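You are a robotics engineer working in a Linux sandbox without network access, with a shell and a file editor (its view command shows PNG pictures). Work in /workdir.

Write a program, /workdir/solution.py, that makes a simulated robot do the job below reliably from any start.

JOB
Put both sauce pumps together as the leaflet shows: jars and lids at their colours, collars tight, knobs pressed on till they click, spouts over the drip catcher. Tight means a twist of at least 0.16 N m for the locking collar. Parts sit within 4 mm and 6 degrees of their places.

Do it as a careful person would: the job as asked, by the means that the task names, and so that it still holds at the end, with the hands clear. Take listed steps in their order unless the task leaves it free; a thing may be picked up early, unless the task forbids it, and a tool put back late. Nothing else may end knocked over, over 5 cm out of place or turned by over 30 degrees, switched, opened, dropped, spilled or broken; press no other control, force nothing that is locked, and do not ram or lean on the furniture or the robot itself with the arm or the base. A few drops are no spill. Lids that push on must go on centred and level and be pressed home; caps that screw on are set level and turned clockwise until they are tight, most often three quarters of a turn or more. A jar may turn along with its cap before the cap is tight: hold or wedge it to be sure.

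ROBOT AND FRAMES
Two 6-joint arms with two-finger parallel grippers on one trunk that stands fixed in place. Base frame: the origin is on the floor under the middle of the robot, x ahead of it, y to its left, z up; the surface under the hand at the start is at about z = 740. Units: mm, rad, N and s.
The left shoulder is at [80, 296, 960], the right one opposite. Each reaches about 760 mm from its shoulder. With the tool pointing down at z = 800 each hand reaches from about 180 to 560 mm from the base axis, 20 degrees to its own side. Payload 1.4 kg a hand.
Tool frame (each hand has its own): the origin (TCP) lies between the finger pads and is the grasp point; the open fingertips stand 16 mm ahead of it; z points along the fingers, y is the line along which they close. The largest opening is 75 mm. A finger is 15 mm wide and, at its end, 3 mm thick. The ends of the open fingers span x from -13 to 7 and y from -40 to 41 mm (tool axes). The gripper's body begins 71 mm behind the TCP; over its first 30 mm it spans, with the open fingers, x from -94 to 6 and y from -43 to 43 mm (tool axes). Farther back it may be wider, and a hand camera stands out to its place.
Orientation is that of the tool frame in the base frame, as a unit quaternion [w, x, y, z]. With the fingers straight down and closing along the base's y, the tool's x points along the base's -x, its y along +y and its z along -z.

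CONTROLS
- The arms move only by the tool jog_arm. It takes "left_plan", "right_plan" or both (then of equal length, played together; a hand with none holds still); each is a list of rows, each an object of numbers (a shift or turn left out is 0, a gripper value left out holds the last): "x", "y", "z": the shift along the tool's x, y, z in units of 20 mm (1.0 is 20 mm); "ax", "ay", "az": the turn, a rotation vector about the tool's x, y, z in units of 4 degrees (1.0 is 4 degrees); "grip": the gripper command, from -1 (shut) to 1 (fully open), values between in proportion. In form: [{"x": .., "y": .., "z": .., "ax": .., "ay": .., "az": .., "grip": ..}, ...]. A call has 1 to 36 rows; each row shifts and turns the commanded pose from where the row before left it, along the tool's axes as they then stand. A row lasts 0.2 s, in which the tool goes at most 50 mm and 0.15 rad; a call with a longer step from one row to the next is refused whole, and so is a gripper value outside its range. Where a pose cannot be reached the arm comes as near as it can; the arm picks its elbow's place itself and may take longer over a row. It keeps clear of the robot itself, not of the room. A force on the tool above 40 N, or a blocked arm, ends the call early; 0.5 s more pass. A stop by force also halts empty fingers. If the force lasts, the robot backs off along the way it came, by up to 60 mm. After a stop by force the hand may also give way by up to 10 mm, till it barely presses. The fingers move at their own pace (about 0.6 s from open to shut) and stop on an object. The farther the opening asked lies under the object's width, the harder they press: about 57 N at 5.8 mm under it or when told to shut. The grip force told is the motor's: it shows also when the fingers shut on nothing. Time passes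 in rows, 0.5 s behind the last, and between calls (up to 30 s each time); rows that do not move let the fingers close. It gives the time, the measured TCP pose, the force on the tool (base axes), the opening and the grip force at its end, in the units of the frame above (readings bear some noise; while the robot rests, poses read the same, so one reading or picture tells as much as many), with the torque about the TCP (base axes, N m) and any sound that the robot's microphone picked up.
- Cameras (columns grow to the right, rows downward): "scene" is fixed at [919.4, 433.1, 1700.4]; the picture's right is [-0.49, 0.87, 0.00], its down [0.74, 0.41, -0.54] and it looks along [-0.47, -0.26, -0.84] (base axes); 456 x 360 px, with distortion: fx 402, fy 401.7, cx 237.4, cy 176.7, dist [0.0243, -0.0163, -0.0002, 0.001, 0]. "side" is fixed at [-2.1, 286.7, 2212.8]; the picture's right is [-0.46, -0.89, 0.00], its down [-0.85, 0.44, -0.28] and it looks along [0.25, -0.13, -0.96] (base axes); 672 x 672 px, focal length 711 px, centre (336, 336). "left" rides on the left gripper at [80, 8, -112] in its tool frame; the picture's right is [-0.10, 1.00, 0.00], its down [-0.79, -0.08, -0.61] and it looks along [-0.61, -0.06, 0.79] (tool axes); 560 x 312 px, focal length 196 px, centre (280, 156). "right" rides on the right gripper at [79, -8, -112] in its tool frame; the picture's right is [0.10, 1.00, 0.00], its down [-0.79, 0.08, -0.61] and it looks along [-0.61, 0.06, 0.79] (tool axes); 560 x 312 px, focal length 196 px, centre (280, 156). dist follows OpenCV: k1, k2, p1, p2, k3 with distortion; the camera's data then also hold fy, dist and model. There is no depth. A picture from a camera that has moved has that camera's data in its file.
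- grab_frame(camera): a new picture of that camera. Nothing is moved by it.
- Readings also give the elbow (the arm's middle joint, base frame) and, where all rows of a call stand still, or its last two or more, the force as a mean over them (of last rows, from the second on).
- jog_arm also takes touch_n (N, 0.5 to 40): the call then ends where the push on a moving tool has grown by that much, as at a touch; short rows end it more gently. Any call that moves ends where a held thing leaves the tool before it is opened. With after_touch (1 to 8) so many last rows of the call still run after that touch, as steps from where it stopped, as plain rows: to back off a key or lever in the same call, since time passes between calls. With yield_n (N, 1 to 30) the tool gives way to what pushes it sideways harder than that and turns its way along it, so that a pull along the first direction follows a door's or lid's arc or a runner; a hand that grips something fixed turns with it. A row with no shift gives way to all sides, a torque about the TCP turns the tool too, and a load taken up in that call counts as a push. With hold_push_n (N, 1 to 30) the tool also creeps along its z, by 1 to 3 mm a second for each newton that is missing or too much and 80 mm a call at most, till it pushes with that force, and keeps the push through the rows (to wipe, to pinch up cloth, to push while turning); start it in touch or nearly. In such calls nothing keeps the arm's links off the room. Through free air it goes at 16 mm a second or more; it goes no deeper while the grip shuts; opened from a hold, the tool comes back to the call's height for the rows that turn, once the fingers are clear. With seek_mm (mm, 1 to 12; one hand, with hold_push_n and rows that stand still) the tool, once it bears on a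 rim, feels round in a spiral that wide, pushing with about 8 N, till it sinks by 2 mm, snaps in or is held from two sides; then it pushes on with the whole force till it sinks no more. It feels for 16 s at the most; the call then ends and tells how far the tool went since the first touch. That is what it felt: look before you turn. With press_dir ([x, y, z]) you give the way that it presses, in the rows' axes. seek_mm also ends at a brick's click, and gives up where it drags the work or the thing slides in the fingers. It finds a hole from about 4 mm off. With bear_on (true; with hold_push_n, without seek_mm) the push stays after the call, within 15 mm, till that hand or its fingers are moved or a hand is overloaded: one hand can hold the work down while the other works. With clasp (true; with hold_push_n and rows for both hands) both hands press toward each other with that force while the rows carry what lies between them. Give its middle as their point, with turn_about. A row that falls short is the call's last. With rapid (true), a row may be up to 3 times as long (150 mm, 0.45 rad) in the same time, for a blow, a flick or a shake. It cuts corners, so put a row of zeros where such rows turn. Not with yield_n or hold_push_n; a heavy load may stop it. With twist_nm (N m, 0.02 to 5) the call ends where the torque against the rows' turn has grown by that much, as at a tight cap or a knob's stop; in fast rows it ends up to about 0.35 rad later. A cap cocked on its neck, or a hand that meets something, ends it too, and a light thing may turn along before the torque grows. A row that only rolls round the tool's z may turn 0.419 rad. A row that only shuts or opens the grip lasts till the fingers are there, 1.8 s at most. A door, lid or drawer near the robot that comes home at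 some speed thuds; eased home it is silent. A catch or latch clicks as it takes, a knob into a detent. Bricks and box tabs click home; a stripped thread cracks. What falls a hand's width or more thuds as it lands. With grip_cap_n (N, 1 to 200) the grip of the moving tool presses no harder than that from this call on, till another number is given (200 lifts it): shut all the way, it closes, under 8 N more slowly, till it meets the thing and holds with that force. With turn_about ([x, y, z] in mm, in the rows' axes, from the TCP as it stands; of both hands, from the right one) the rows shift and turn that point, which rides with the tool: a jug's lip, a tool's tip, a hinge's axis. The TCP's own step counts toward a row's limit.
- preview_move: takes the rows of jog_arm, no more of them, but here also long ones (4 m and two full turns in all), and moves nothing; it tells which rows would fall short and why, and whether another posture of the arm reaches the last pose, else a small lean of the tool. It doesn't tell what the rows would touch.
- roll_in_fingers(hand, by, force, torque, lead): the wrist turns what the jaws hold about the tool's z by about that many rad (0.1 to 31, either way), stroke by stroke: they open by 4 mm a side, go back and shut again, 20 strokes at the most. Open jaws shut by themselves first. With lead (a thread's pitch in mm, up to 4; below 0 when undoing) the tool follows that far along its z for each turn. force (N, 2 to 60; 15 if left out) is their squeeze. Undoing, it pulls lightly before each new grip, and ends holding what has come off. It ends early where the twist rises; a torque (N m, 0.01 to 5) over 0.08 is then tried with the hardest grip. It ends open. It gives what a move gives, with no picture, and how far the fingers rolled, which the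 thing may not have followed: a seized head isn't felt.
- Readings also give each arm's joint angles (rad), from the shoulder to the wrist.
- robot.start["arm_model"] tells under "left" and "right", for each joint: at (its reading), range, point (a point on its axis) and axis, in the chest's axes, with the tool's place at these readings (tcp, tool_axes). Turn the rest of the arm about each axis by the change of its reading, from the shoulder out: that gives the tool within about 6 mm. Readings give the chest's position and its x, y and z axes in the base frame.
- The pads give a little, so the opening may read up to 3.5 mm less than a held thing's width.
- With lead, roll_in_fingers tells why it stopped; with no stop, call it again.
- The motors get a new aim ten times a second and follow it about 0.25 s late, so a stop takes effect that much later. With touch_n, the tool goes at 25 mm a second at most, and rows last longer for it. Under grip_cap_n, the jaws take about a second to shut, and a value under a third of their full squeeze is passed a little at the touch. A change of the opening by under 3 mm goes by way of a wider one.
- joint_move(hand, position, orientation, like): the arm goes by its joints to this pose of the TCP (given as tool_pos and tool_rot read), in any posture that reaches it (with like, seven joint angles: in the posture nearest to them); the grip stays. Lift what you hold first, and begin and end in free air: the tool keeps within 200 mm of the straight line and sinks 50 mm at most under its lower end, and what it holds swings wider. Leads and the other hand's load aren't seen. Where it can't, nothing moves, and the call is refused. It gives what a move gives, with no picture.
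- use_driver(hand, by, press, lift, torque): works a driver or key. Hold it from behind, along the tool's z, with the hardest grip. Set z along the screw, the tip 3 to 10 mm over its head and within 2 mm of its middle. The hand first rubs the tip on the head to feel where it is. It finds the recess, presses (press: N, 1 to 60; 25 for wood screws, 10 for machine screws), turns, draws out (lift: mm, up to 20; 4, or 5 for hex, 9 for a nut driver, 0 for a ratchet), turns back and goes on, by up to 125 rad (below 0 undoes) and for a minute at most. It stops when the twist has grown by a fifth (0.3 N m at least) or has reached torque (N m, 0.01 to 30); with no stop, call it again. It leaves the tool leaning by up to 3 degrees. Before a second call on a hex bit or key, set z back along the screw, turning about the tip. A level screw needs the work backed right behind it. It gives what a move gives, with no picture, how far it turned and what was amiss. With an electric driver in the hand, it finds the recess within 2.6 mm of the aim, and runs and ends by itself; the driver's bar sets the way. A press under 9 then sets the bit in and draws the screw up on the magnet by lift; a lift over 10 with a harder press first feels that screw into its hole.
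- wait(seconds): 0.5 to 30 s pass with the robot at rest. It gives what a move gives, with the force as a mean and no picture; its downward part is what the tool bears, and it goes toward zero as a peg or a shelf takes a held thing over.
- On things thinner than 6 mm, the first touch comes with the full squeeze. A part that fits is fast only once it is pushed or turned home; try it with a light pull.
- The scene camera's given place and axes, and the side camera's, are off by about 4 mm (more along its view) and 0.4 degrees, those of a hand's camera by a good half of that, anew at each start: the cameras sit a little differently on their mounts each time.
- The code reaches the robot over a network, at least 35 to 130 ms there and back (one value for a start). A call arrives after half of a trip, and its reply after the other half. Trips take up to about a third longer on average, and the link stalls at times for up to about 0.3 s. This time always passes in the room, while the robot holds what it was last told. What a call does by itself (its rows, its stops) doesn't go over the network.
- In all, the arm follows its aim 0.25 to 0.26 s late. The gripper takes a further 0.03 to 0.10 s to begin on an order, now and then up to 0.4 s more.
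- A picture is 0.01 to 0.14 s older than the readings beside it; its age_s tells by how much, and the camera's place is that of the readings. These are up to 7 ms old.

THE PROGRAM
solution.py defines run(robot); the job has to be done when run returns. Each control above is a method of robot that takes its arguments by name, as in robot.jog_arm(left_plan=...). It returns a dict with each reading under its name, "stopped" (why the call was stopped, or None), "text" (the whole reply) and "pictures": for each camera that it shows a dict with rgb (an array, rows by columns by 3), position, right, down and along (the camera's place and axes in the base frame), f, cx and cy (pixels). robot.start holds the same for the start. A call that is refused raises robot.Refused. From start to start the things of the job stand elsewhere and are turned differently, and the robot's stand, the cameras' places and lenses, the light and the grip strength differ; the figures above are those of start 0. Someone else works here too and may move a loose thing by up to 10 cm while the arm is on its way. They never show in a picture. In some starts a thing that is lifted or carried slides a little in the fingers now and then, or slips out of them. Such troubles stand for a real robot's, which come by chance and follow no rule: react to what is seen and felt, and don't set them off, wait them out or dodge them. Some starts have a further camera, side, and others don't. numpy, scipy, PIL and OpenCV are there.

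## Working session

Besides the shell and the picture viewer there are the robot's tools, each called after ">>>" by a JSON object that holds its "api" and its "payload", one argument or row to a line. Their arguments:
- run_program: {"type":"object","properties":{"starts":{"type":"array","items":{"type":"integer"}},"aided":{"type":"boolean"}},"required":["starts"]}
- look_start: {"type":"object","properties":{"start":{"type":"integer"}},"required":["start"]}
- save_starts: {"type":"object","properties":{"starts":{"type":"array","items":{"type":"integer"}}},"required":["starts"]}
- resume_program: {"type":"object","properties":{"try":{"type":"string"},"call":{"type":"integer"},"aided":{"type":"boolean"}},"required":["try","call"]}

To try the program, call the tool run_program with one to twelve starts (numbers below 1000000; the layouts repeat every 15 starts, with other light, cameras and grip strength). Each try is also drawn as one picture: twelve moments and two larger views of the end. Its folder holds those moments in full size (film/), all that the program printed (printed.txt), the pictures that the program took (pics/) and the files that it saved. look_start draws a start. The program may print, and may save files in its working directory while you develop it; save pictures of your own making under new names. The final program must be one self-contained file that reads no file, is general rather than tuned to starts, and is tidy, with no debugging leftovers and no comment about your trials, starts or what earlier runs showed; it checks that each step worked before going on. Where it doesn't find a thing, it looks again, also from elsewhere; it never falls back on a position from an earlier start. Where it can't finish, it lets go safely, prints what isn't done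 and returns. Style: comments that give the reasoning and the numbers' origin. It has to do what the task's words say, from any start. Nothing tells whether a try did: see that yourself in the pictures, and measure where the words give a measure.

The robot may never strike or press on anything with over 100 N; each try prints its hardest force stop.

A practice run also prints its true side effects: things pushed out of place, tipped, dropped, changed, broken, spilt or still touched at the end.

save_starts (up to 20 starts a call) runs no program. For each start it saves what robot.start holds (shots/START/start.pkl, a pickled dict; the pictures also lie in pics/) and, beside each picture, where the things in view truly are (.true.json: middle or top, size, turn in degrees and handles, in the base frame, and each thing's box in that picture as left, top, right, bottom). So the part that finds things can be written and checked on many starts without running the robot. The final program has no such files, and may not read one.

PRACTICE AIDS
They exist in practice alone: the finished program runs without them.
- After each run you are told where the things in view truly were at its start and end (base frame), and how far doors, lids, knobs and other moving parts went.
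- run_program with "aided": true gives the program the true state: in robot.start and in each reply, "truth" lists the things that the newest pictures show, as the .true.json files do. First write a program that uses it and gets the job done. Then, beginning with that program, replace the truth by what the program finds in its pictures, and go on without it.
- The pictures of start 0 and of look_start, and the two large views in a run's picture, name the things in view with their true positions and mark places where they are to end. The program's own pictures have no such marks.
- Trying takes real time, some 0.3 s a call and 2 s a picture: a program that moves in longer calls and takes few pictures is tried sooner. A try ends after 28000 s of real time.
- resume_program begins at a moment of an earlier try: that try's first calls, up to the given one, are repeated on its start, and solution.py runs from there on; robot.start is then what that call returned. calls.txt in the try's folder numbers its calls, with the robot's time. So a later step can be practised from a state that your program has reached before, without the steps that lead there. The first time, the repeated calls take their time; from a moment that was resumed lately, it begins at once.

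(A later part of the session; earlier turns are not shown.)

```bash
cd /workdir; cat src/job.py src/seats.py src/grips.py src/hand.py; cat tools/none.py
```

```text
# ---------------------------------------------------------------- the job

class Job(Worker):
    """Works down the leaflet. What is to be done next is always read from how things stand, so that after a mishap
    the hands are freed, the table is looked over if need be, and the work simply goes on."""

    def __init__(self, robot):
        super().__init__(robot)
        self.sited = False

    def to_do(self):
        """The leaflet's steps that are still open, as a part's name, its pump's colour and its parent, if that is in place."""
        def on(parent, name):
            return next((t for t in self.world.named(name) if parent and t.parent is parent), None)

        stand = next(iter(self.world.named('stand')), None)
        steps = [] if on(stand, 'catcher') else [('catcher', '', stand)]
        for part in ('jar', 'body', 'lid', 'ball', 'spring', 'plunger', 'collar', 'knob', 'spout'):
            for colour in ('red', 'yellow'):
                jar = on(stand, colour + ' jar')
                body = on(jar, 'body')
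                name = f'{colour} {part}' if part in ('jar', 'lid') else part
                parent = {'jar': stand, 'body': jar, 'knob': on(body, 'plunger')}.get(part, body)
                if not on(parent, name) or part == 'collar' and not on(parent, name).tight:
                    steps.append((name, colour, parent))
        return steps

    def site_stand(self, stand):
        goal, in_way = stand_site(self.world)
        if in_way:
            self.planner.kept_free = [between(stand.T, goal, k / 3) for k in range(4)]
            return self.bring(in_way[0], None)
        self.planner.kept_free = []
        if (goal != stand.T).any():
            self.draw_stand(goal)
        self.sited = True

    def advance(self):
        self.trying = None
        self.free_hands()
        if self.in_doubt:
            return self.take_stock()
        name, colour, parent = self.to_do()[0]
        ruled_out = [t for seat in self.unconfirmed if seat.parent is parent for t in seat.ruled_out]
        parts = [t for t in self.world.named(name) if t.parent in (None, parent) and t not in ruled_out]
        if not parts or not parent:
            self.in_doubt = True
            raise Trouble(f'no {name if parent else "stand"} is to be seen')
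        if not self.sited:
            return self.site_stand(parent)
        seat = seat_for(name, parent, self.world.red_side * (1 if colour == 'red' else -1))
        part = min(parts, key=lambda t: (not t.parent, np.linalg.norm((t.T - parent.T @ seat.local)[:2, 3])))
        if part.parent:
            self.screw(part)
        elif not seat.drop and seat.holds(part):  # a later look has shown that it does sit right
            seat.take(self.world, part)
        else:
            self.bring(part, seat)

    def finish(self):
        """Sets down what is still held and takes the hands clear; each of these is tried twice."""
        for act in [self.free_hands] * 2 + [lambda arm=arm: self.park(arm) for arm in self.world.arms.values()] * 2:
            try:
                act()
            except Trouble as trouble:
                print('While clearing the hands:', trouble)

    def do(self):
        mishaps = []
        for _ in range(120):
            if not self.to_do() or len(mishaps) > 20 or self.surveys > 9:
                break
            try:
                self.advance()
            except Trouble as trouble:
                note('TROUBLE', trouble)
                mishaps.append(str(trouble))
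                if self.trying:
                    self.trying[0].failures.append(self.trying[1])
                if isinstance(trouble, Lost):
                    self.world.lose(trouble.thing)
                    self.in_doubt = True
            mark(self)
        self.finish()
        if self.to_do():
            print('Not done:', ', '.join(f'{name} ({colour})' if colour else name for name, colour, _ in self.to_do()) + ';', mishaps[-1])


def run(robot):
    Job(robot).do()


# ---------------------------------------------------------------- where each part belongs

class Seat:
    """A part's place in the frame of its parent. The part is let go at the pose local, to which it comes straight
    down from entry mm higher, and ends drop mm lower. It has play mm of room to each side. In a shallow seat neither
    a picture nor the hand's height tells for sure that it is down, so it is always worked in by feel."""

    def __init__(self, parent, local, entry, play, drop=0.0, upright=False):
        self.parent, self.local, self.entry, self.play, self.drop, self.upright = parent, local, entry, play, drop, upright
        self.shallow = entry < 8 and not drop
        self.kind, self.ruled_out = None, []  # while a part may or may not be in it: its kind, and the others of that kind

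    def place(self):
        T = self.parent.T @ self.local
        return Place([T], self.entry + 15, upright=self.upright, mouth=T[:3, 3] + UP * self.entry)

    def is_down(self, miss, circled, last):
        """Whether the hand has got low enough, going by how far it is from its aim. Well inside a deep seat, a part that
        has been worked down and still seems a little high can be let go; it may have slid in the fingers."""
        if self.shallow:
            return circled and miss[2] < 4.4 and np.abs(miss[:2]).max() < 5.5
        return miss[2] < (np.clip(self.entry / 3, 5, 10) if circled and last else 5)

    def holds(self, thing):
        """Whether the part has gone home. A part that is down can be no further to the side than its play allows, so
        its height and its angles are what counts; these are held well within the 4 mm and 6 degrees asked for. Of a
        knob only its click can tell."""
        off, period = inv(self.parent.T @ self.local) @ thing.T, thing.kind.rests[0][1]
        turn = period and (math.degrees(math.atan2(off[1, 0], off[0, 0])) + period / 2) % period - period / 2
        return (np.linalg.norm(off[:2, 3]) < self.play + 4 and -6 < off[2, 3] < 3.3 and math.hypot(180 - tilt_of(off), turn) < 4.5
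                and thing.name != 'knob')

    def take(self, world, thing):
        """From now on the part counts as seated here."""
        world.tie(thing, self.parent, lifted(-self.drop) @ self.local, variances([self.play, self.play, 0.7 if self.shallow else 3.0], 1.5))
        thing.rise = self.entry + 15


def in_barrel(z):
    return frame((0, BARREL_Y, z))


def seat_for(name, parent, side):
    return {'jar': lambda: Seat(parent, frame((side * POCKET_X, POCKET_Y, POCKET_FLOOR)), 42, 1.5),
            'catcher': lambda: Seat(parent, frame((0, TRAY_Y, TRAY_FLOOR)), 6, 2.5),
            'body': lambda: Seat(parent, lifted(3), 82, 1.2),
            'lid': lambda: Seat(parent, lifted(82), 22, 0.6),
            # The fingertips must stay over the barrel's rim: opened inside it, they would lift the body.
            'ball': lambda: Seat(parent, in_barrel(120.5), 0, 3.0, drop=105.5),
            'spring': lambda: Seat(parent, in_barrel(108), 18.5, 0.6, drop=60.5),
            'plunger': lambda: Seat(parent, in_barrel(70.5), 33.5, 0.4),
            'collar': lambda: Seat(parent, in_barrel(96), 62, 0.6, upright=True),
            'knob': lambda: Seat(parent, lifted(78), 11, 0.4),
            'spout': lambda: Seat(parent, frame((0, RISER_Y, 68.3)), 24, 0.4)}[name.split()[-1]]()


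def stand_site(world):
    """Where the stand is best worked on, and the parts in its way. A collar can only be screwed on with the fingers
    straight down, which the left arm manages up to 430 mm from its axis; the nearer the right arm is as well, the
    fewer small parts have to be passed over. So the stand is drawn along the gap between the mats."""
    stand = world.named('stand')[0]
    loose = [t for t in world.things if t.name not in FIXED + ('stand',) and not t.parent]
    corners = np.array([(x, y, 0) for x in (-95, 95) for y in (-93.5, 93.5)])
    rim = np.vstack([spread(corners[a], corners[b], 20) for a, b in ((0, 1), (1, 3), (3, 2), (2, 0))] + [corners])
    options = []
    for shift in np.mgrid[-250:60:10.0, -100:101:10.0, 0:1].reshape(3, -1).T:
        T = shifted(stand.T, shift)
        edge = apply(T, rim * 1.09)[:, :2]
        if shift.any() and (world.ground(edge).max() > TABLE or not world.on_table(edge, -9).all() or edge[:, 0].min() < 185):
            continue
        barrels = apply(T, [(s * POCKET_X, POCKET_Y + BARREL_Y, 0) for s in (-1, 1)])
        left, right = [np.linalg.norm((barrels - arm_base(hand))[:, :2], axis=1).max() for hand in SIDE]
        options.append(((max(left - 420, 0) / 30) ** 2 + (max(right - 450, 0) / 150) ** 2 + 0.5 * shift.any(), T))
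    best = (np.inf,)
    for cost, T in sorted(options, key=lambda o: o[0]):
        if cost < best[0]:
            way = [between(stand.T, T, part) for part in (0.2, 0.4, 0.6, 0.8, 1)]
            near = [t for t in loose if np.linalg.norm(t.T[:2, 3] - way[2][:2, 3]) < 400 and (T != stand.T).any()]
            room = {t: min(STAND.distance(apply(inv(U) @ t.T, t.kind.cloud[::4])).min() for U in way) for t in near}
            now = {t: STAND.distance(apply(inv(stand.T) @ t.T, t.kind.cloud[::4])).min() for t in near}
            in_way = [t for t in near if room[t] < min(22, now[t] - 1)]
            best = min(best, (cost + 0.7 * len(in_way), T, in_way), key=lambda o: o[0])
    return best[1:]


# ---------------------------------------------------------------- how each part can be held

X_AXIS, Y_AXIS = np.eye(3)[:2]
PITCHES = np.arange(-22, 22) * 90 / 11  # these steps take in 33 degrees, the most that the hand can lean at table level
# Where on the pads a part may lie, as x, z and a cost: low parts can only be had by the tips, or by one corner.
DEEP, MIDWAY = [(-3, 2, 0)], [(-3, 5, 0), (-2, 9, 0.15), (-8, 9, 0.25)]
BY_TIPS = [(-2, 9, 0), (-2, 11, 0.15), (-8, 9.5, 0.2), (2, 11, 0.25), (-8, 11, 0.4), (3, 12.3, 0.7)]


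def hold(point, axis, width, pads, spare=18.0, cost=0.0):
    """Grips that close along the axis on the point, coming from all round; they open by spare mm over the width."""
    start = unit(np.cross(axis, Y_AXIS)) if abs(axis[2]) > 0.9 else -UP
    for y in (np.array(axis, float), -np.array(axis, float)):
        for angle in PITCHES:
            z = rot(y * math.radians(angle)) @ start
            for x, depth, extra in pads:
                T = frame(point, np.array([np.cross(y, z), y, z]).T) @ frame((-x, 0, -depth))
                yield T, width, min(width + spare, 75.0), cost + extra


def spins(step=20):
    return [frame(R=rot_z(a)) for a in range(0, 360, step)]


class Grips:
    """The grips of a kind in which the hand touches the part with its pads alone, as tool poses in the part's frame,
    and the turns after which the part is as it was."""

    def __init__(self, name, turns, *holds):
        shape, rests, usable = KINDS[name].shape, [rest for rest, _ in KINDS[name].rests + KINDS[name].falls], []
        ups = np.array([(rest @ turn)[2, :3] for rest in [LEVEL] + rests for turn in turns])
        for T, width, opening, cost in (grip for grips in holds for grip in grips):
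            if (ups @ T[:3, 2]).min() > -0.2:
                continue  # it would come from below, however the part lies
            shut, wide = hand_points(width), hand_points(opening)
            points = np.vstack([shut - [0, 0, 0, 0.8]] + [wide - [0, 0, back, 0] for back in (0, 12, 30)])
            p = apply(T, points[:, :3])
            near = np.linalg.norm(p - shape.middle, axis=1) < shape.radius + points[:, 3]
            if (shape.distance(p[near]) >= points[near, 3]).all():
                usable.append((T, width, opening, cost))
        self.tools, self.widths, self.openings, self.costs = map(np.array, zip(*usable))
        self.turns = np.array(turns)

    def grounded(self, rests):
        """Which of them can take the part from level ground in one of the rests, or leave it there."""
        heights = np.array([(rest @ turn)[2] for rest, _ in rests for turn in self.turns]) @ self.tools
        return ((heights[..., :3] @ HAND_CORNERS[:, :3].T + heights[..., 3:] - HAND_CORNERS[:, 3]).min(2) > -2).any(1)


def all_grips():
    grips = {
        'stand': Grips('stand', [LEVEL], *[hold((0, y, 39), X_AXIS, 43.4, DEEP, cost=abs(y - 20) / 40) for y in (20, 0, 45)]),
        # In its tray the catcher is too close to the stand's wall for a finger, so it is pinched by its own wall.
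        'catcher': Grips('catcher', spins(180), hold((0, 0, 11), Y_AXIS, 49.6, BY_TIPS[:3], 22),
                         *[hold((x, -23.8, 15), Y_AXIS, 2.0, BY_TIPS[:3], 16, 0.1 + abs(x) / 100) for x in (0, -40, 40)],
                         hold((78.8, 0, 15), X_AXIS, 2.0, BY_TIPS[:3], 16, 0.8)),
        'body': Grips('body', [LEVEL], *[hold((0, y, z), rot_z(a)[:, 0], width, MIDWAY[:1], 22, cost) for a in range(0, 180, 15)
                                         for y, z, width, cost in ((BARREL_Y, 97, 29.6, 0), (RISER_Y, 82, 19, 0.6))]),
        'plunger': Grips('plunger', spins(), hold((0, 0, 74), Y_AXIS, 9.8, MIDWAY[:1], 22),
                         *[hold((0, 0, z), Y_AXIS, 9.8, BY_TIPS, 22, 0.5) for z in (28, 56, 76)]),
        # A ball has one way of being held; it is the ball that may be turned any way.
        'ball': Grips('ball', [spin @ frame(R=rot_y(a)) for spin in spins(10) for a in PITCHES[17:30]],
                      [grip for grip in hold((0, 0, 0), Y_AXIS, 13.8, BY_TIPS, 16) if grip[0][2, 2] < -0.999 and grip[0][1, 1] > 0]),
        'spring': Grips('spring', [spin @ flip for spin in spins() for flip in (LEVEL, frame(R=rot_x(180)))],
                        [grip for grip in hold((0, 0, 12), Y_AXIS, 20.2, MIDWAY) if grip[0][2, 2] < 0.01 and grip[0][1, 1] > 0]),
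        # A collar is screwed on by a roll about the tool's own axis.
        'collar': Grips('collar', spins(), hold((0, 0, 10.5), X_AXIS, 39.6, [(0, 8.5, 0), (-8, 9, 0.2), (2, 11, 0.4)])),
        'knob': Grips('knob', spins(), hold((0, 0, 18), X_AXIS, 30.4, MIDWAY + BY_TIPS[3:5]), hold((0, 0, 5), X_AXIS, 18, BY_TIPS, 16, 1.0)),
        # A spout lies on its side, and leans by 5 degrees on its flange. It is put in from above by its top tube, with
        # the hand leaning away from the knob, and to one side so that the nozzle does not hide the inlet from the camera.
        'spout': Grips('spout', [LEVEL], *[hold((0, 0, z), rot_z(a) @ Y_AXIS, width, BY_TIPS[:4], 16, cost + abs(a) / 20)
                                           for z, width, cost in ((11, 10.8, 0), (6, 10.8, 0.3), (26, 18, 0.8)) for a in (0, -12, 12)],
                       *[hold((0, y, 62), rot_y(a) @ UP, 11.8, BY_TIPS[1:], 18, 0.5) for y in (-27, -35, -43) for a in (-5, 5)],
                       [(frame((0, -26, 62), rot_y(side) @ rot_x(back) @ rot_z(90) @ DOWN) @ frame((3, 0, -4)), 11.8, 34, 0)
                        for side in (-25, 25) for back in (10, 17, 25, 33)])}
    jar = Grips('red jar', spins(180), *[hold((0, y, 71), X_AXIS, 53.4, DEEP, 20, abs(y) / 60) for y in (0, -25, 25)],
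                *[hold((x, 0, 76), X_AXIS, 2.4, MIDWAY[:1], 20, 2.0) for x in (-25.5, 25.5)],
                *[hold((0, y, 76), Y_AXIS, 2.4, MIDWAY[:1], 20, 2.4) for y in (-50.5, 50.5)],
                # For a jar that has fallen over; on its side it is too wide for the jaws, so an end wall is pinched.
                *[hold((x, y, 80), Y_AXIS, 2.4, BY_TIPS[:1], 20, 3.0) for x in (-12, -5, 5, 12) for y in (-50.5, 50.5)],
                *[hold((0, y, 45), X_AXIS, 53.4, DEEP, 20, 3.0) for y in (-32, 32)])
    lid = Grips('red lid', [LEVEL], *[hold((0, y, 4.7), X_AXIS, 56, BY_TIPS[1:] + [(-2, 12.5, 0.3)], 17, abs(y) / 50) for y in (0, -15, 15)])
    return {**grips, 'red jar': jar, 'yellow jar': jar, 'red lid': lid, 'yellow lid': lid}


# ---------------------------------------------------------------- the hand's own shape

# A finger in the tool's frame, traced in the hand camera's pictures: at each z its thickness and its far edge. Its
# near face is flat.
FINGER_Z = np.array([-57.0, -46, -36, -20, -4, 8, 14, 16])
FINGER_THICK = np.array([25.0, 23.3, 18.8, 11.8, 6.8, 5.0, 3.8, 3.2])
FINGER_FAR = np.array([-94.0, -92, -63, -39, -24, -16, -10.5, -8])
FINGER_NEAR, FINGER_TIP = 6.0, 16.0


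def finger_points():
    """Points on one finger, from its pad outward, each with the room that it is to keep: little at the tip."""
    points = []
    for z in (16, 13, 9, 5, 0, -6, -13, -20, -28, -37, -46, -57, -66):
        far, thick, room = np.interp(z, FINGER_Z, FINGER_FAR), np.interp(z, FINGER_Z, FINGER_THICK), 1.2 + 0.06 * (16 - z)
        for x in np.linspace(far, FINGER_NEAR, math.ceil((FINGER_NEAR - far) / (3.5 + 0.09 * (16 - z))) + 1):
            points += [(x, y, z, room) for y in np.linspace(room, max(thick, room), 2 + (thick > 12))]
    return np.array(points)


def body_points():
    """The same for the gripper's body (a box), the motor, the camera and its stalk (round bars)."""
    box = np.stack(np.meshgrid(np.linspace(-92, 4, 9), np.linspace(-42, 42, 8), np.linspace(-100, -62, 4)), -1)
    points = [(*p, 9) for p in box.reshape(-1, 3) if abs(p[0] + 44) > 45 or abs(p[1]) > 40 or p[2] > -63]
    for a, b, radius in (((-44, 0, -100), (-44, 0, -190), 44), ((86, -16, -120), (86, 16, -120), 37), ((80, 0, -127), (0, 0, -127), 22)):
        points += [(*p, radius) for p in spread(a, b, 15)]
    return np.array(points)


FINGER_POINTS, BODY_POINTS = finger_points(), body_points()
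# The corners that come lowest when the tool is tilted, with their room.
HAND_CORNERS = np.array([(x, s * y, z, room) for s in (-1, 1) for x, y, z, room in (
    (6, 12, 16, 1.2), (-8, 12, 16, 1.2), (-16, 12, 8, 1.7), (-92, 42, -46, 5), (-92, 42, -62, 9), (86, 16, -120, 37))])


def hand_points(opening):
    """Points on the whole hand (tool axes), with their room in a fourth column."""
    finger = FINGER_POINTS + [0, opening / 2, 0, 0]
    return np.vstack([finger, finger * [1, -1, 1, 1], BODY_POINTS])


def finger_lines(opening):
    """The three edges of each finger that the camera sees: near outer, near inner and far inner."""
    near, inner = np.full(8, FINGER_NEAR), np.full(8, opening / 2 + 0.8)
    return np.array([[np.stack([x, side * y, FINGER_Z], 1) for x, y in
                      ((near, inner + FINGER_THICK - 1.6), (near, inner), (FINGER_FAR, inner))] for side in (-1, 1)])


def hand_mask(picture, mount, opening):
    """The pixels that the hand itself covers."""
    mask = np.zeros((picture.height, picture.width), np.uint8)
    for finger in finger_lines(opening):
        uv = picture.project(apply(inv(mount), finger))
        for k in range(7):
            cv2.fillConvexPoly(mask, cv2.convexHull(np.rint(uv[:, k:k + 2].reshape(-1, 2) * 8).astype(np.int32)), 1, shift=3)
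    rack = picture.project(apply(inv(mount), [(6, -68, -58), (6, 68, -58)]))
    cv2.fillConvexPoly(mask, np.int32([*rack, *(rack[::-1] + [0, picture.height])]), 1)
    return cv2.dilate(mask, np.ones((5, 5), np.uint8)) > 0


class Fingers:
    """The fingers' outline as a shape to fit: it tells where the camera truly sits on the hand."""

    slack, core, tube, ball = 0.0, None, None, None

    def __init__(self, opening):
        # The edges that stand out against the room, as traced: (z, outer y beyond the pad) and (z, far x).
        outer = [(14, 3.0), (8, 4.2), (-4, 6.05), (-20, 11), (-36, 18), (-48, 23), (-57, 24.2)]
        far = [(13, -10.5), (6, -17), (-4, -23.9), (-16, -31.2), (-28, -39), (-40, -48)]
        pieces = []
        for s in (-1, 1):
            lines = [[(FINGER_NEAR, s * (opening / 2 + y), z) for z, y in outer],
                     [(5.8, s * (opening / 2 + y), FINGER_TIP) for y in (1.3, 2.3)]]
            if opening > 25:
                lines.append([(x, s * (opening / 2 + 0.78), z) for z, x in far])
            pieces += [(np.array(a), np.array(b)) for line in lines for a, b in zip(line, line[1:])]
        self.points = np.array([a + (b - a) * (k + 0.5) / 4 for a, b in pieces for k in range(4)])
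        self.along = np.array([unit(b - a) for a, b in pieces for _ in range(4)])

    def outline(self, eye):
        return self.points, self.along

    def visible(self, points, eye):
        return np.ones(len(points), bool)
from plan2 import *
class Done(Exception): pass
def probe(run,name,xy,fn):
    J=load(run); W=J.world; P=J.planner
    def bring(t,seat):
        if not seat: return W.remove(t)
        if t.name==name and math.dist(t.T[:2,3],xy)<20: fn(J,t,seat); raise Done
        W.tie(t,seat.parent,lifted(-seat.drop)@seat.local,variances(1,1))
    J.bring=bring; J.screw=lambda c:setattr(c,'tight',True); J.draw_stand=lambda goal:setattr(W.named('stand')[0],'T',goal)
    try:
        for _ in range(50):
            try: J.advance()
            except Trouble as e: n,c,p=J.to_do()[0]; J.in_doubt=False; W.add(KINDS[n],frame((400,-230,748)),variances(1,1))
    except Done: pass
def show(J,t,seat):
    P=J.planner; print(t.name,t.T.round(2).tolist(),t.rise)
    for P.slack in (0,4,10):
        st=[Stances(P,h,t,Place([t.T],t.rise),True) for h in SIDE]
        print(P.slack,[(np.isfinite(a.best).sum(),len(a.best_grips(60,True))) for a in st])
    a=Stances(P,'right',t,Place([t.T],t.rise),True)
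    for g in np.argsort(a.best[0])[:40:5]:
        if np.isinf(a.best[0,g]): break
        T=t.T@a.turn(0,g)@a.grips.tools[g]; pts=np.vstack([placed(T@lifted(-b),hand_points(a.grips.widths[g]+9)) for b in (0,20,55)]+[link_points('right',T)])
        near=[(u.name,round(f,1)) for u in J.world.things if u is not t and (f:=P.room(pts+[1e-9,0,0,0],[v for v in J.world.things if v is not u])[0])<min(3,P.room(pts,J.world.things)[0])]
        print(g,round(a.best[0,g],1),'tilt',round(tilt_of(T)),'z',T[:3,2].round(1),'x',T[:3,0].round(1),'robot',round(P.room(pts,J.world.things)[0],1),round(P.room(pts,J.world.things,J.world.arms['right'].as_read(T))[0],1),near)
if __name__=='__main__':
    probe('007_start4','spout',(611,-267),show); probe('007_start7','spring',(229,-298),show); probe('007_start13','collar',(178,-274),show)
```

```bash
cd /workdir; cat src/parts.py src/world.py
```

```text
# ---------------------------------------------------------------- the parts

# Sizes were measured in close pictures. Each part's frame has its origin under its middle, z up, y to the back.
TABLE, MAT = 740.0, 8.0
POCKET_X, POCKET_Y, POCKET_FLOOR = 50.2, 31.3, 10.0
TRAY_Y, TRAY_FLOOR = -61.0, 7.0
BARREL_Y, RISER_Y = 20.0, -28.0


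def outline_of(corners):
    return list(zip(corners, corners[1:] + corners[:1]))


STAND = Shape([prism(0, 31.55, 95, 61.95, 0, 52), prism(0, -61.95, 95, 31.55, 0, 13)],
              [prism(s * POCKET_X, POCKET_Y, 28.5, 53.4, POCKET_FLOOR, 52) for s in (-1, 1)]
              + [prism(0, TRAY_Y, 82.5, 27.3, TRAY_FLOOR, 13)], step=3.1,
              lines=[line for s in (-1, 1) for line in outline_of(
                  [(s * x, -30.4, z) for x, z in ((20, 32.5), (80, 32.5), (80, 48), (20, 48))])])
JAR = Shape([prism(0, 0, 26.7, 51.7, 0, 85, 6.5)], [prism(0, 0, 24.3, 49.3, 3, 85, 5)], step=2.6)
LID = Shape([prism(0, 0, 28, 53, 0.5, 9)], [disc(0, BARREL_Y, 15.7, 0.5, 9), disc(0, RISER_Y, 10.1, 0.5, 9)], step=2.1)
BODY = Shape([prism(0, 0, 23, 48, 0, 7.3, 8), disc(0, BARREL_Y, 14.8, 7.3, 104), disc(0, RISER_Y, 9.5, 7.3, 92.3)],
             [disc(0, BARREL_Y, 10.8, 10, 104), disc(0, RISER_Y, 5.8, 60, 92.3)], step=2.1)
CATCHER = Shape([prism(0, 0, 79.8, 24.8, 0, 18, 7)], [prism(0, 0, 77.8, 22.8, 2, 18, 6)], step=2.6)
CATCHER.rows = CATCHER.rows[CATCHER.rows[:, 2] != 2]  # its floor rounds into its walls, so no edge shows there
PLUNGER = Shape([disc(0, 0, 10.4, 0, 16), disc(0, 0, 4.9, 16, 89)], step=2.1)
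BALL = Shape([], bars=[((0, 0, 0), (0, 0, 0), 6.9)], ball=6.9)
SPRING = Shape([disc(0, 0, 10.1, -22.2, 22.2)], step=1.6, slack=0.4,
               core=(np.array([(x, y, z) for x in (-7, 7) for y in (-7, 7) for z in np.linspace(-22, 22, 20)]), np.ones((80, 3)) / 3 ** 0.5))
COLLAR = Shape([disc(0, 0, 19.9, 0, 18.7)], [disc(0, 0, 5.7, 15.5, 18.7), disc(0, 0, 15.5, 0, 15.5)], step=1.6)
KNOB = Shape([disc(0, 0, 9, 0, 13.5), disc(0, 0, 15.2, 13.5, 22.3)], step=1.6)
SPOUT_AXIS = np.array([(0, 0, 0), (0, 0, 34)] + [(0, -14 + 14 * math.cos(a), 48 + 14 * math.sin(a)) for a in np.linspace(0, math.pi / 2, 4)]
                      + [(0, -57 - 8 * math.sin(a), 54 + 8 * math.cos(a)) for a in np.linspace(0, math.pi / 2, 3)] + [(0, -65, 42)])
SPOUT_LEGS = list(zip(SPOUT_AXIS, SPOUT_AXIS[1:]))
SPOUT = Shape([disc(0, 0, 5.4, 0, 24), disc(0, 0, 9, 24, 28), disc(0, 0, 5.9, 28, 34), disc(0, -65, 5.9, 42, 54)],
              bars=[(a, b, 5.9) for a, b in SPOUT_LEGS[1:-1]], step=1.6,
              tube=(np.vstack([spread(a, b, 1.0) for a, b in SPOUT_LEGS]),
                    np.array([unit(b - a) for a, b in SPOUT_LEGS for _ in spread(a, b, 1.0)]), 5.7))
PLUNGER_HOLDERS = [(-116.7, 105.6), (-46.7, 105.6)]
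SPOUT_HOLDERS = [(42.7, 116.6), (114.4, 116.6)]
# In the small mat's frame: the table as far as it is free, as left, right, front and back. It stands in a corner of
# the room, and a tray of cloths stands on its right end.
FREE_TABLE = (-887, 283, -199, 605)
SURROUNDINGS = np.array([prism(-1387, 0, 500, 2000, -800, 2000), prism(0, 1105, 2000, 500, -800, 2000), prism(483, -20, 200, 205, -800, 80)])
FOOT_PLATE = Shape([prism(-140, 0, 302, 435, 780, 859)], step=100.0)  # the robot's own; it can hide the table's near edge
LID_RAILS = [(105.5, -74.8), (105.5, 68.3)]
SMALL_MAT = Shape([prism(0, 0, 150, 150, 0, MAT)] + [disc(x, y, 14.4, MAT, 18.7) for x, y in PLUNGER_HOLDERS]
                  + [disc(x, -40, 6.7, MAT, 19.5) for x in (-116.4, -56.4)]
                  + [disc(x, y, 10, MAT, 33) for x, y in SPOUT_HOLDERS],
                  [disc(x, y, 5.8, 10, 33) for x, y in SPOUT_HOLDERS]
                  + [disc(x, y, 10.9, MAT, 18.7) for x, y in PLUNGER_HOLDERS], step=4.1)
LID_MAT = Shape([prism(0, 0, 150, 150, 0, MAT)]
                + [prism(x, y + s * 42.5, 36, 4, MAT, 19.5) for x, y in LID_RAILS for s in (-1, 1)], step=4.1)
LEAFLET = Shape([prism(0, 0, 210, 149.5, -2, 0)], step=8.0,
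                lines=[((x, -142.5, 0), (x, 119.5, 0)) for x in (-101, 0, 101)] + [((-202, y, 0), (202, y, 0)) for y in (-55.5, 32, 119.5)])


class Kind:
    """What is known of a kind of part: how many there are, its tint, the poses in which it usually rests on level
    ground, and those in which it may land after a fall. With each pose goes the turn about the vertical after which
    it looks the same (0 if it is round)."""

    def __init__(self, name, count, shape, tint, rests, falls=(), round_=False, step=4.0, least_score=0.38):
        self.name, self.count, self.shape, self.tint, self.rests, self.round = name, count, shape, tint, rests, round_
        self.cloud, self.step = shape.surface(step), step
        self.least_score = least_score  # the share of its edges that a picture has to show
        self.falls = [(lifted(-(self.cloud @ R[2]).min(), R), period) for R, period in falls]
        self.holders = {'plunger': PLUNGER_HOLDERS, 'spout': SPOUT_HOLDERS}.get(name, [])
        self.set_down = rests[:2 if name in ('spring', 'spout') else 1]
        # A spout that is held upright can't be laid flat; it is leant over as far as the hand goes, and let fall the rest.
        self.topples = [(lifted(5.5, rot_y(s * 58)), 360) for s in (-1, 1)] if name == 'spout' else []


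def lifted(z, R=None):
    return frame((0, 0, z), R)


LEVEL, UPSIDE_DOWN = np.eye(4), rot_y(180)
FIXED = ('small mat', 'lid mat', 'leaflet')
KINDS = {k.name: k for k in [
    Kind('small mat', 1, SMALL_MAT, 'green', [(LEVEL, 360)]),
    Kind('lid mat', 1, LID_MAT, 'green', [(LEVEL, 360)]),
    Kind('leaflet', 1, LEAFLET, 'grey', [(lifted(142, rot_x(66)), 360)], step=10.0, least_score=0.3),
    *[Kind(colour + ' jar', 1, JAR, colour, [(LEVEL, 180)], [(rot_y(90), 360), (rot_x(90), 360)], least_score=0.3)
      for colour in ('red', 'yellow')],
    *[Kind(colour + ' lid', 1, LID, colour, [(LEVEL, 360), (lifted(12), 360)]) for colour in ('red', 'yellow')],
    Kind('stand', 1, STAND, 'grey', [(LEVEL, 360)]),
    Kind('catcher', 1, CATCHER, 'dark', [(LEVEL, 180)], least_score=0.35),
    Kind('body', 2, BODY, 'grey', [(LEVEL, 360)], [(R, 360) for R in (rot_y(95), rot_y(-95), rot_x(97), rot_x(-98))], step=3.0),
    Kind('collar', 2, COLLAR, 'dark', [(LEVEL, 0)], [(UPSIDE_DOWN, 0), (rot_y(90), 360)], True, 3.0),
    Kind('knob', 2, KNOB, 'dark', [(LEVEL, 0)], [(UPSIDE_DOWN, 0), (rot_y(90), 360), (rot_y(65), 360)], True, 3.0),
    Kind('plunger', 2, PLUNGER, 'grey', [(LEVEL, 0)], [(rot_y(94.3), 360)], True, 3.0),
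    Kind('spout', 2, SPOUT, 'grey', [(lifted(10.8, rot_y(s * 95)), 360) for s in (-1, 1)], step=3.0, least_score=0.35),
    Kind('spring', 2, SPRING, 'grey', [(lifted(22.5), 0), (lifted(10.4, rot_y(90)), 180)], (), True, 3.0, 0.32),
    Kind('ball', 2, BALL, 'grey', [(lifted(7), 0)], (), True, 3.0, 0.32)]}


# ---------------------------------------------------------------- where things are

LIFT = 22.0  # mm by which a part is lifted off the ground, and out of the plungers' holders, before it is carried off


class Thing(Node):
    """A part in the room. While it is held, its pose is kept in the frame of that hand's tool."""

    def __init__(self, kind, T):
        super().__init__(T)
        self.kind, self.shape, self.name = kind, kind.shape, kind.name
        self.holder = None
        self.parent = None  # the part that it sits in or on, once it is in its place
        self.lost = False  # it was not where it should be; till the next survey it still counts as an obstacle there
        self.rise = LIFT  # mm that it must go straight up to come free
        self.turned, self.tight = 0.0, False  # degrees by which it has been screwed on, and whether that is enough

    def pose(self):
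        return self.T if self.holder is None else self.holder.pose() @ self.T


def own_axes(T, covariance):
    """A covariance given along the room's axes, along the axes of T."""
    A = adjoint(frame(R=T[:3, :3].T))
    return A @ covariance @ A.T


class World:
    """The arms, the things and the latest pictures, all tied together in one filter."""

    def __init__(self, robot):
        self.robot, self.filter = robot, Filter()
        self.arms = {hand: Arm(robot, hand) for hand in SIDE}
        self.things, self.pictures = [], []
        self.red_side = None  # the sign of the red pocket's x in the stand's frame
        self.misses = []  # the kinds and places of things that were not there when a hand came for them
        for arm in self.arms.values():
            self.filter.put(arm, [], np.diag(ARM_SPREAD ** 2))
            self.filter.put(arm.mount, [], variances([2.3, 2.3, 3.0], 0.15))
            self.fit_mount(arm, Picture(robot.start['pictures'][arm.hand]))

    def other(self, arm):
        return next(a for a in self.arms.values() if a is not arm)

    def fit_mount(self, arm, picture):
        """The wide open fingers show where the camera sits."""
        fit = Fit([(picture, np.eye(4), [])], Fingers(arm.width), *self.filter.relation(arm.mount, ORIGIN))
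        if fit.score > 0.55:
            self.filter.observe(arm.mount, ORIGIN, fit.T, fit.information, fit.pull)

    def tool_error(self, arm):
        """The terms of the tool pose's error. The wobble is forgotten as the arm leaves the posture it was seen in."""
        kept = np.ones(len(ARM_SPREAD))
        kept[WOBBLE] = math.exp(-np.linalg.norm(arm.q - arm.last_q) / 0.8)
        arm.error, arm.last_q = arm.error * kept, arm.q
        self.filter.put(arm, [(arm, np.diag(kept))], np.diag((1 - kept ** 2) * ARM_SPREAD ** 2))
        return arm.sensitivity()

    def look(self, arm):
        picture = Picture(self.robot.grab_frame(camera=arm.hand)['pictures'][arm.hand])
        error = adjoint(inv(arm.mount.T)) @ self.tool_error(arm)
        picture.T, picture.arm = arm.pose() @ arm.mount.T, arm
        picture.covered = hand_mask(picture, arm.mount.T, arm.width)
        self.filter.put(picture, [(arm, error), (arm.mount, np.eye(6))], variances(0.15, 0.03))
        self.pictures.append(picture)
        return picture

    def forget_pictures(self):
        while self.pictures:
            self.filter.drop(self.pictures.pop())

    def add(self, kind, T, covariance):
        thing = Thing(kind, T)
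        self.things.append(thing)
        self.filter.put(thing, [], covariance)
        return thing

    def remove(self, thing):
        self.things.remove(thing)
        self.filter.drop(thing)

    def put(self, thing, T, covariance, holder=None):
        """Starts afresh on a thing's pose: in the room, or in the frame of the holder's tool."""
        if thing.holder:
            thing.holder.held = None
        thing.T, thing.holder, thing.parent = T, holder, None
        if holder:
            holder.held = thing
        self.filter.put(thing, [], self.spinless(thing.kind, covariance))

    def offer(self, thing):
        """A part that is held out at rest counts as a thing in the room, as well known as the hand that holds it."""
        arm = thing.holder
        error = adjoint(inv(thing.T)) @ self.tool_error(arm)
        thing.T, thing.holder = thing.pose(), None
        self.filter.put(thing, [(thing, np.eye(6)), (arm, error)], variances(0, 0))

    def lose(self, thing):
        self.misses.append((thing.kind, apply(thing.T, thing.shape.middle)))
        thing.lost = not thing.parent and len(self.family(thing)) == 1

    def missed(self, kind, T=None):
        """How often a part of this kind has been lost: at about that pose, or anywhere."""
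        return sum(k is kind and (T is None or math.dist(at, apply(T, kind.shape.middle)) < 15) for k, at in self.misses)

    def move(self, thing, T, covariance):
        """The thing has been found at another place, with all that rides on it."""
        change = T @ inv(thing.T)
        for member in self.family(thing):
            member.T = change @ member.T
        self.loosen(thing, covariance)

    def tie(self, thing, parent, local, play):
        """The thing has that pose in its parent's frame, but for the play."""
        self.put(thing, parent.T @ local, play)
        self.filter.put(thing, [(parent, adjoint(inv(local)))], self.spinless(thing.kind, play))
        thing.parent = parent

    def family(self, thing):
        """The thing and all that rides on it."""
        return [thing] + [t for child in self.things if child.parent is thing for t in self.family(child)]

    def loosen(self, thing, covariance):
        """The thing may have shifted by so much, and what rides on it along with it."""
        shove = Node(thing.T)
        self.filter.put(shove, [], self.spinless(thing.kind, covariance))
        for member in self.family(thing):
            self.filter.put(member, [(member, np.eye(6)), (shove, adjoint(inv(member.T) @ thing.T))], variances(0, 0))
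        self.filter.drop(shove)

    def named(self, name):
        return [thing for thing in self.things if thing.name == name]

    def in_camera(self, picture, thing):
        return inv(picture.arm.mount.T) @ thing.T if thing.holder is picture.arm else inv(picture.T) @ thing.pose()

    def in_the_way(self, picture, shape, T, but=None):
        """The shapes and poses of the things that may hide a shape at T, all in the picture's frame."""
        middle, others = apply(T, shape.middle), [(FOOT_PLATE, inv(picture.T))] if picture.T[0, 3] < 170 else []
        for other in self.things:
            U = self.in_camera(picture, other)
            if other is not but and bar_distance(apply(U, [other.shape.middle]), (0, 0, 0), middle, other.shape.radius)[0] < shape.radius:
                others.append((other.shape, U))
        return others

    def fit(self, picture, thing):
        """A held part that has slid down by some 5 mm would still fit along its upright edges, so that is tried as well."""
        T, covariance = self.filter.relation(picture.arm.mount if thing.holder else picture, thing)
        views = [(picture, np.eye(4), self.in_the_way(picture, thing.shape, T, thing))]
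        fit = Fit(views, thing.shape, T, covariance)
        if thing.holder and fit.count > 40:
            slide = np.r_[5 * thing.pose()[2, :3], 0, 0, 0]
            slid = Fit(views, thing.shape, T, covariance + np.outer(slide, slide))
            if slid.score > fit.score + 0.06:
                note('SLID', fit.score, slid.score)
                self.loosen(thing, np.outer(slide, slide))
                return slid
        return fit

    def accept(self, picture, thing, fit):
        self.filter.observe(picture.arm.mount if thing.holder else picture, thing, fit.T, fit.information, fit.pull)

    def study(self, picture, things=None):
        """Fits the things, the largest first, and takes in the good fits. Gives each thing's fit."""
        fits = {}
        for thing in sorted(self.things if things is None else things, key=lambda t: -t.shape.radius):
            if thing.holder in (None, picture.arm):
                fit = fits[thing] = self.fit(picture, thing)
                fit.good = fit.count > 20 and fit.score > thing.kind.least_score and fit.surprise < 5
                if fit.good:
                    self.accept(picture, thing, fit)
        return fits

    def mats(self):
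        return [thing for thing in self.things if thing.kind.tint == 'green']

    def ground(self, xy):
        """Height of the table or mat at each of the places."""
        z = np.full(len(xy), TABLE)
        for mat in self.mats():
            z[np.abs((xy - mat.T[:2, 3]) @ mat.T[:2, :2]).max(1) < 150] = TABLE + MAT
        return z

    def on_table(self, xy, margin):
        mat, (left, right, front, back) = self.mats()[0].T, FREE_TABLE
        local = (xy - mat[:2, 3]) @ mat[:2, :2]
        return ((local > [left + margin, front + margin]) & (local < [right - margin, back - margin])).all(-1)

    def underside(self, kind, T):
        """The ground's heights under the part's lowest points."""
        p = apply(T, kind.cloud)
        return self.ground(p[p[:, 2] < p[:, 2].min() + 6, :2])

    def over_stand(self, kind, T):
        return kind.name != 'stand' and any(np.abs(apply(inv(stand.T) @ T, kind.shape.middle)[:2]).max() < 93 for stand in self.named('stand'))

    def grounded(self, kind, T):
        """A scanned pose, moved up or down if it has come to lie over other ground."""
        lowest = apply(T, kind.cloud)[:, 2].min()
        if lowest > TABLE + MAT + 3 or self.over_stand(kind, T):
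            return T
        return shifted(T, UP * (self.underside(kind, T).mean() - lowest))

    def resting(self, kind, T, mm, deg):
        """Covariance of a resting part's pose. It is level, unless it lies across the edge of a mat or on the stand, or
        is a large one that may have been dropped on something."""
        ground = np.hstack([self.underside(kind, shifted(T, (x, y, 0))) for x in (-mm, mm) for y in (-mm, mm)])
        propped = np.ptp(ground) or self.over_stand(kind, T) or 40 < kind.shape.radius < 100 and self.missed(kind)
        rise, lean = (0.7 * mm, deg) if propped else (0.3, 0.15)
        if kind.name == 'spout':
            rise, lean = max(rise, 1.0), max(lean, 2.0)
        middle = frame(apply(T, kind.shape.middle))
        A = adjoint(inv(T) @ middle)
        return self.spinless(kind, A @ variances([mm, mm, rise], [lean, lean, deg]) @ A.T)

    @staticmethod
    def spinless(kind, covariance):
        """A round part's turn about its axis can't be seen and does not matter, so it is held fixed."""
        free = np.array([1, 1, 1, kind.name != 'ball', kind.name != 'ball', not kind.round], float)
        return covariance * np.outer(free, free) + variances(0.01, 0.01)
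```

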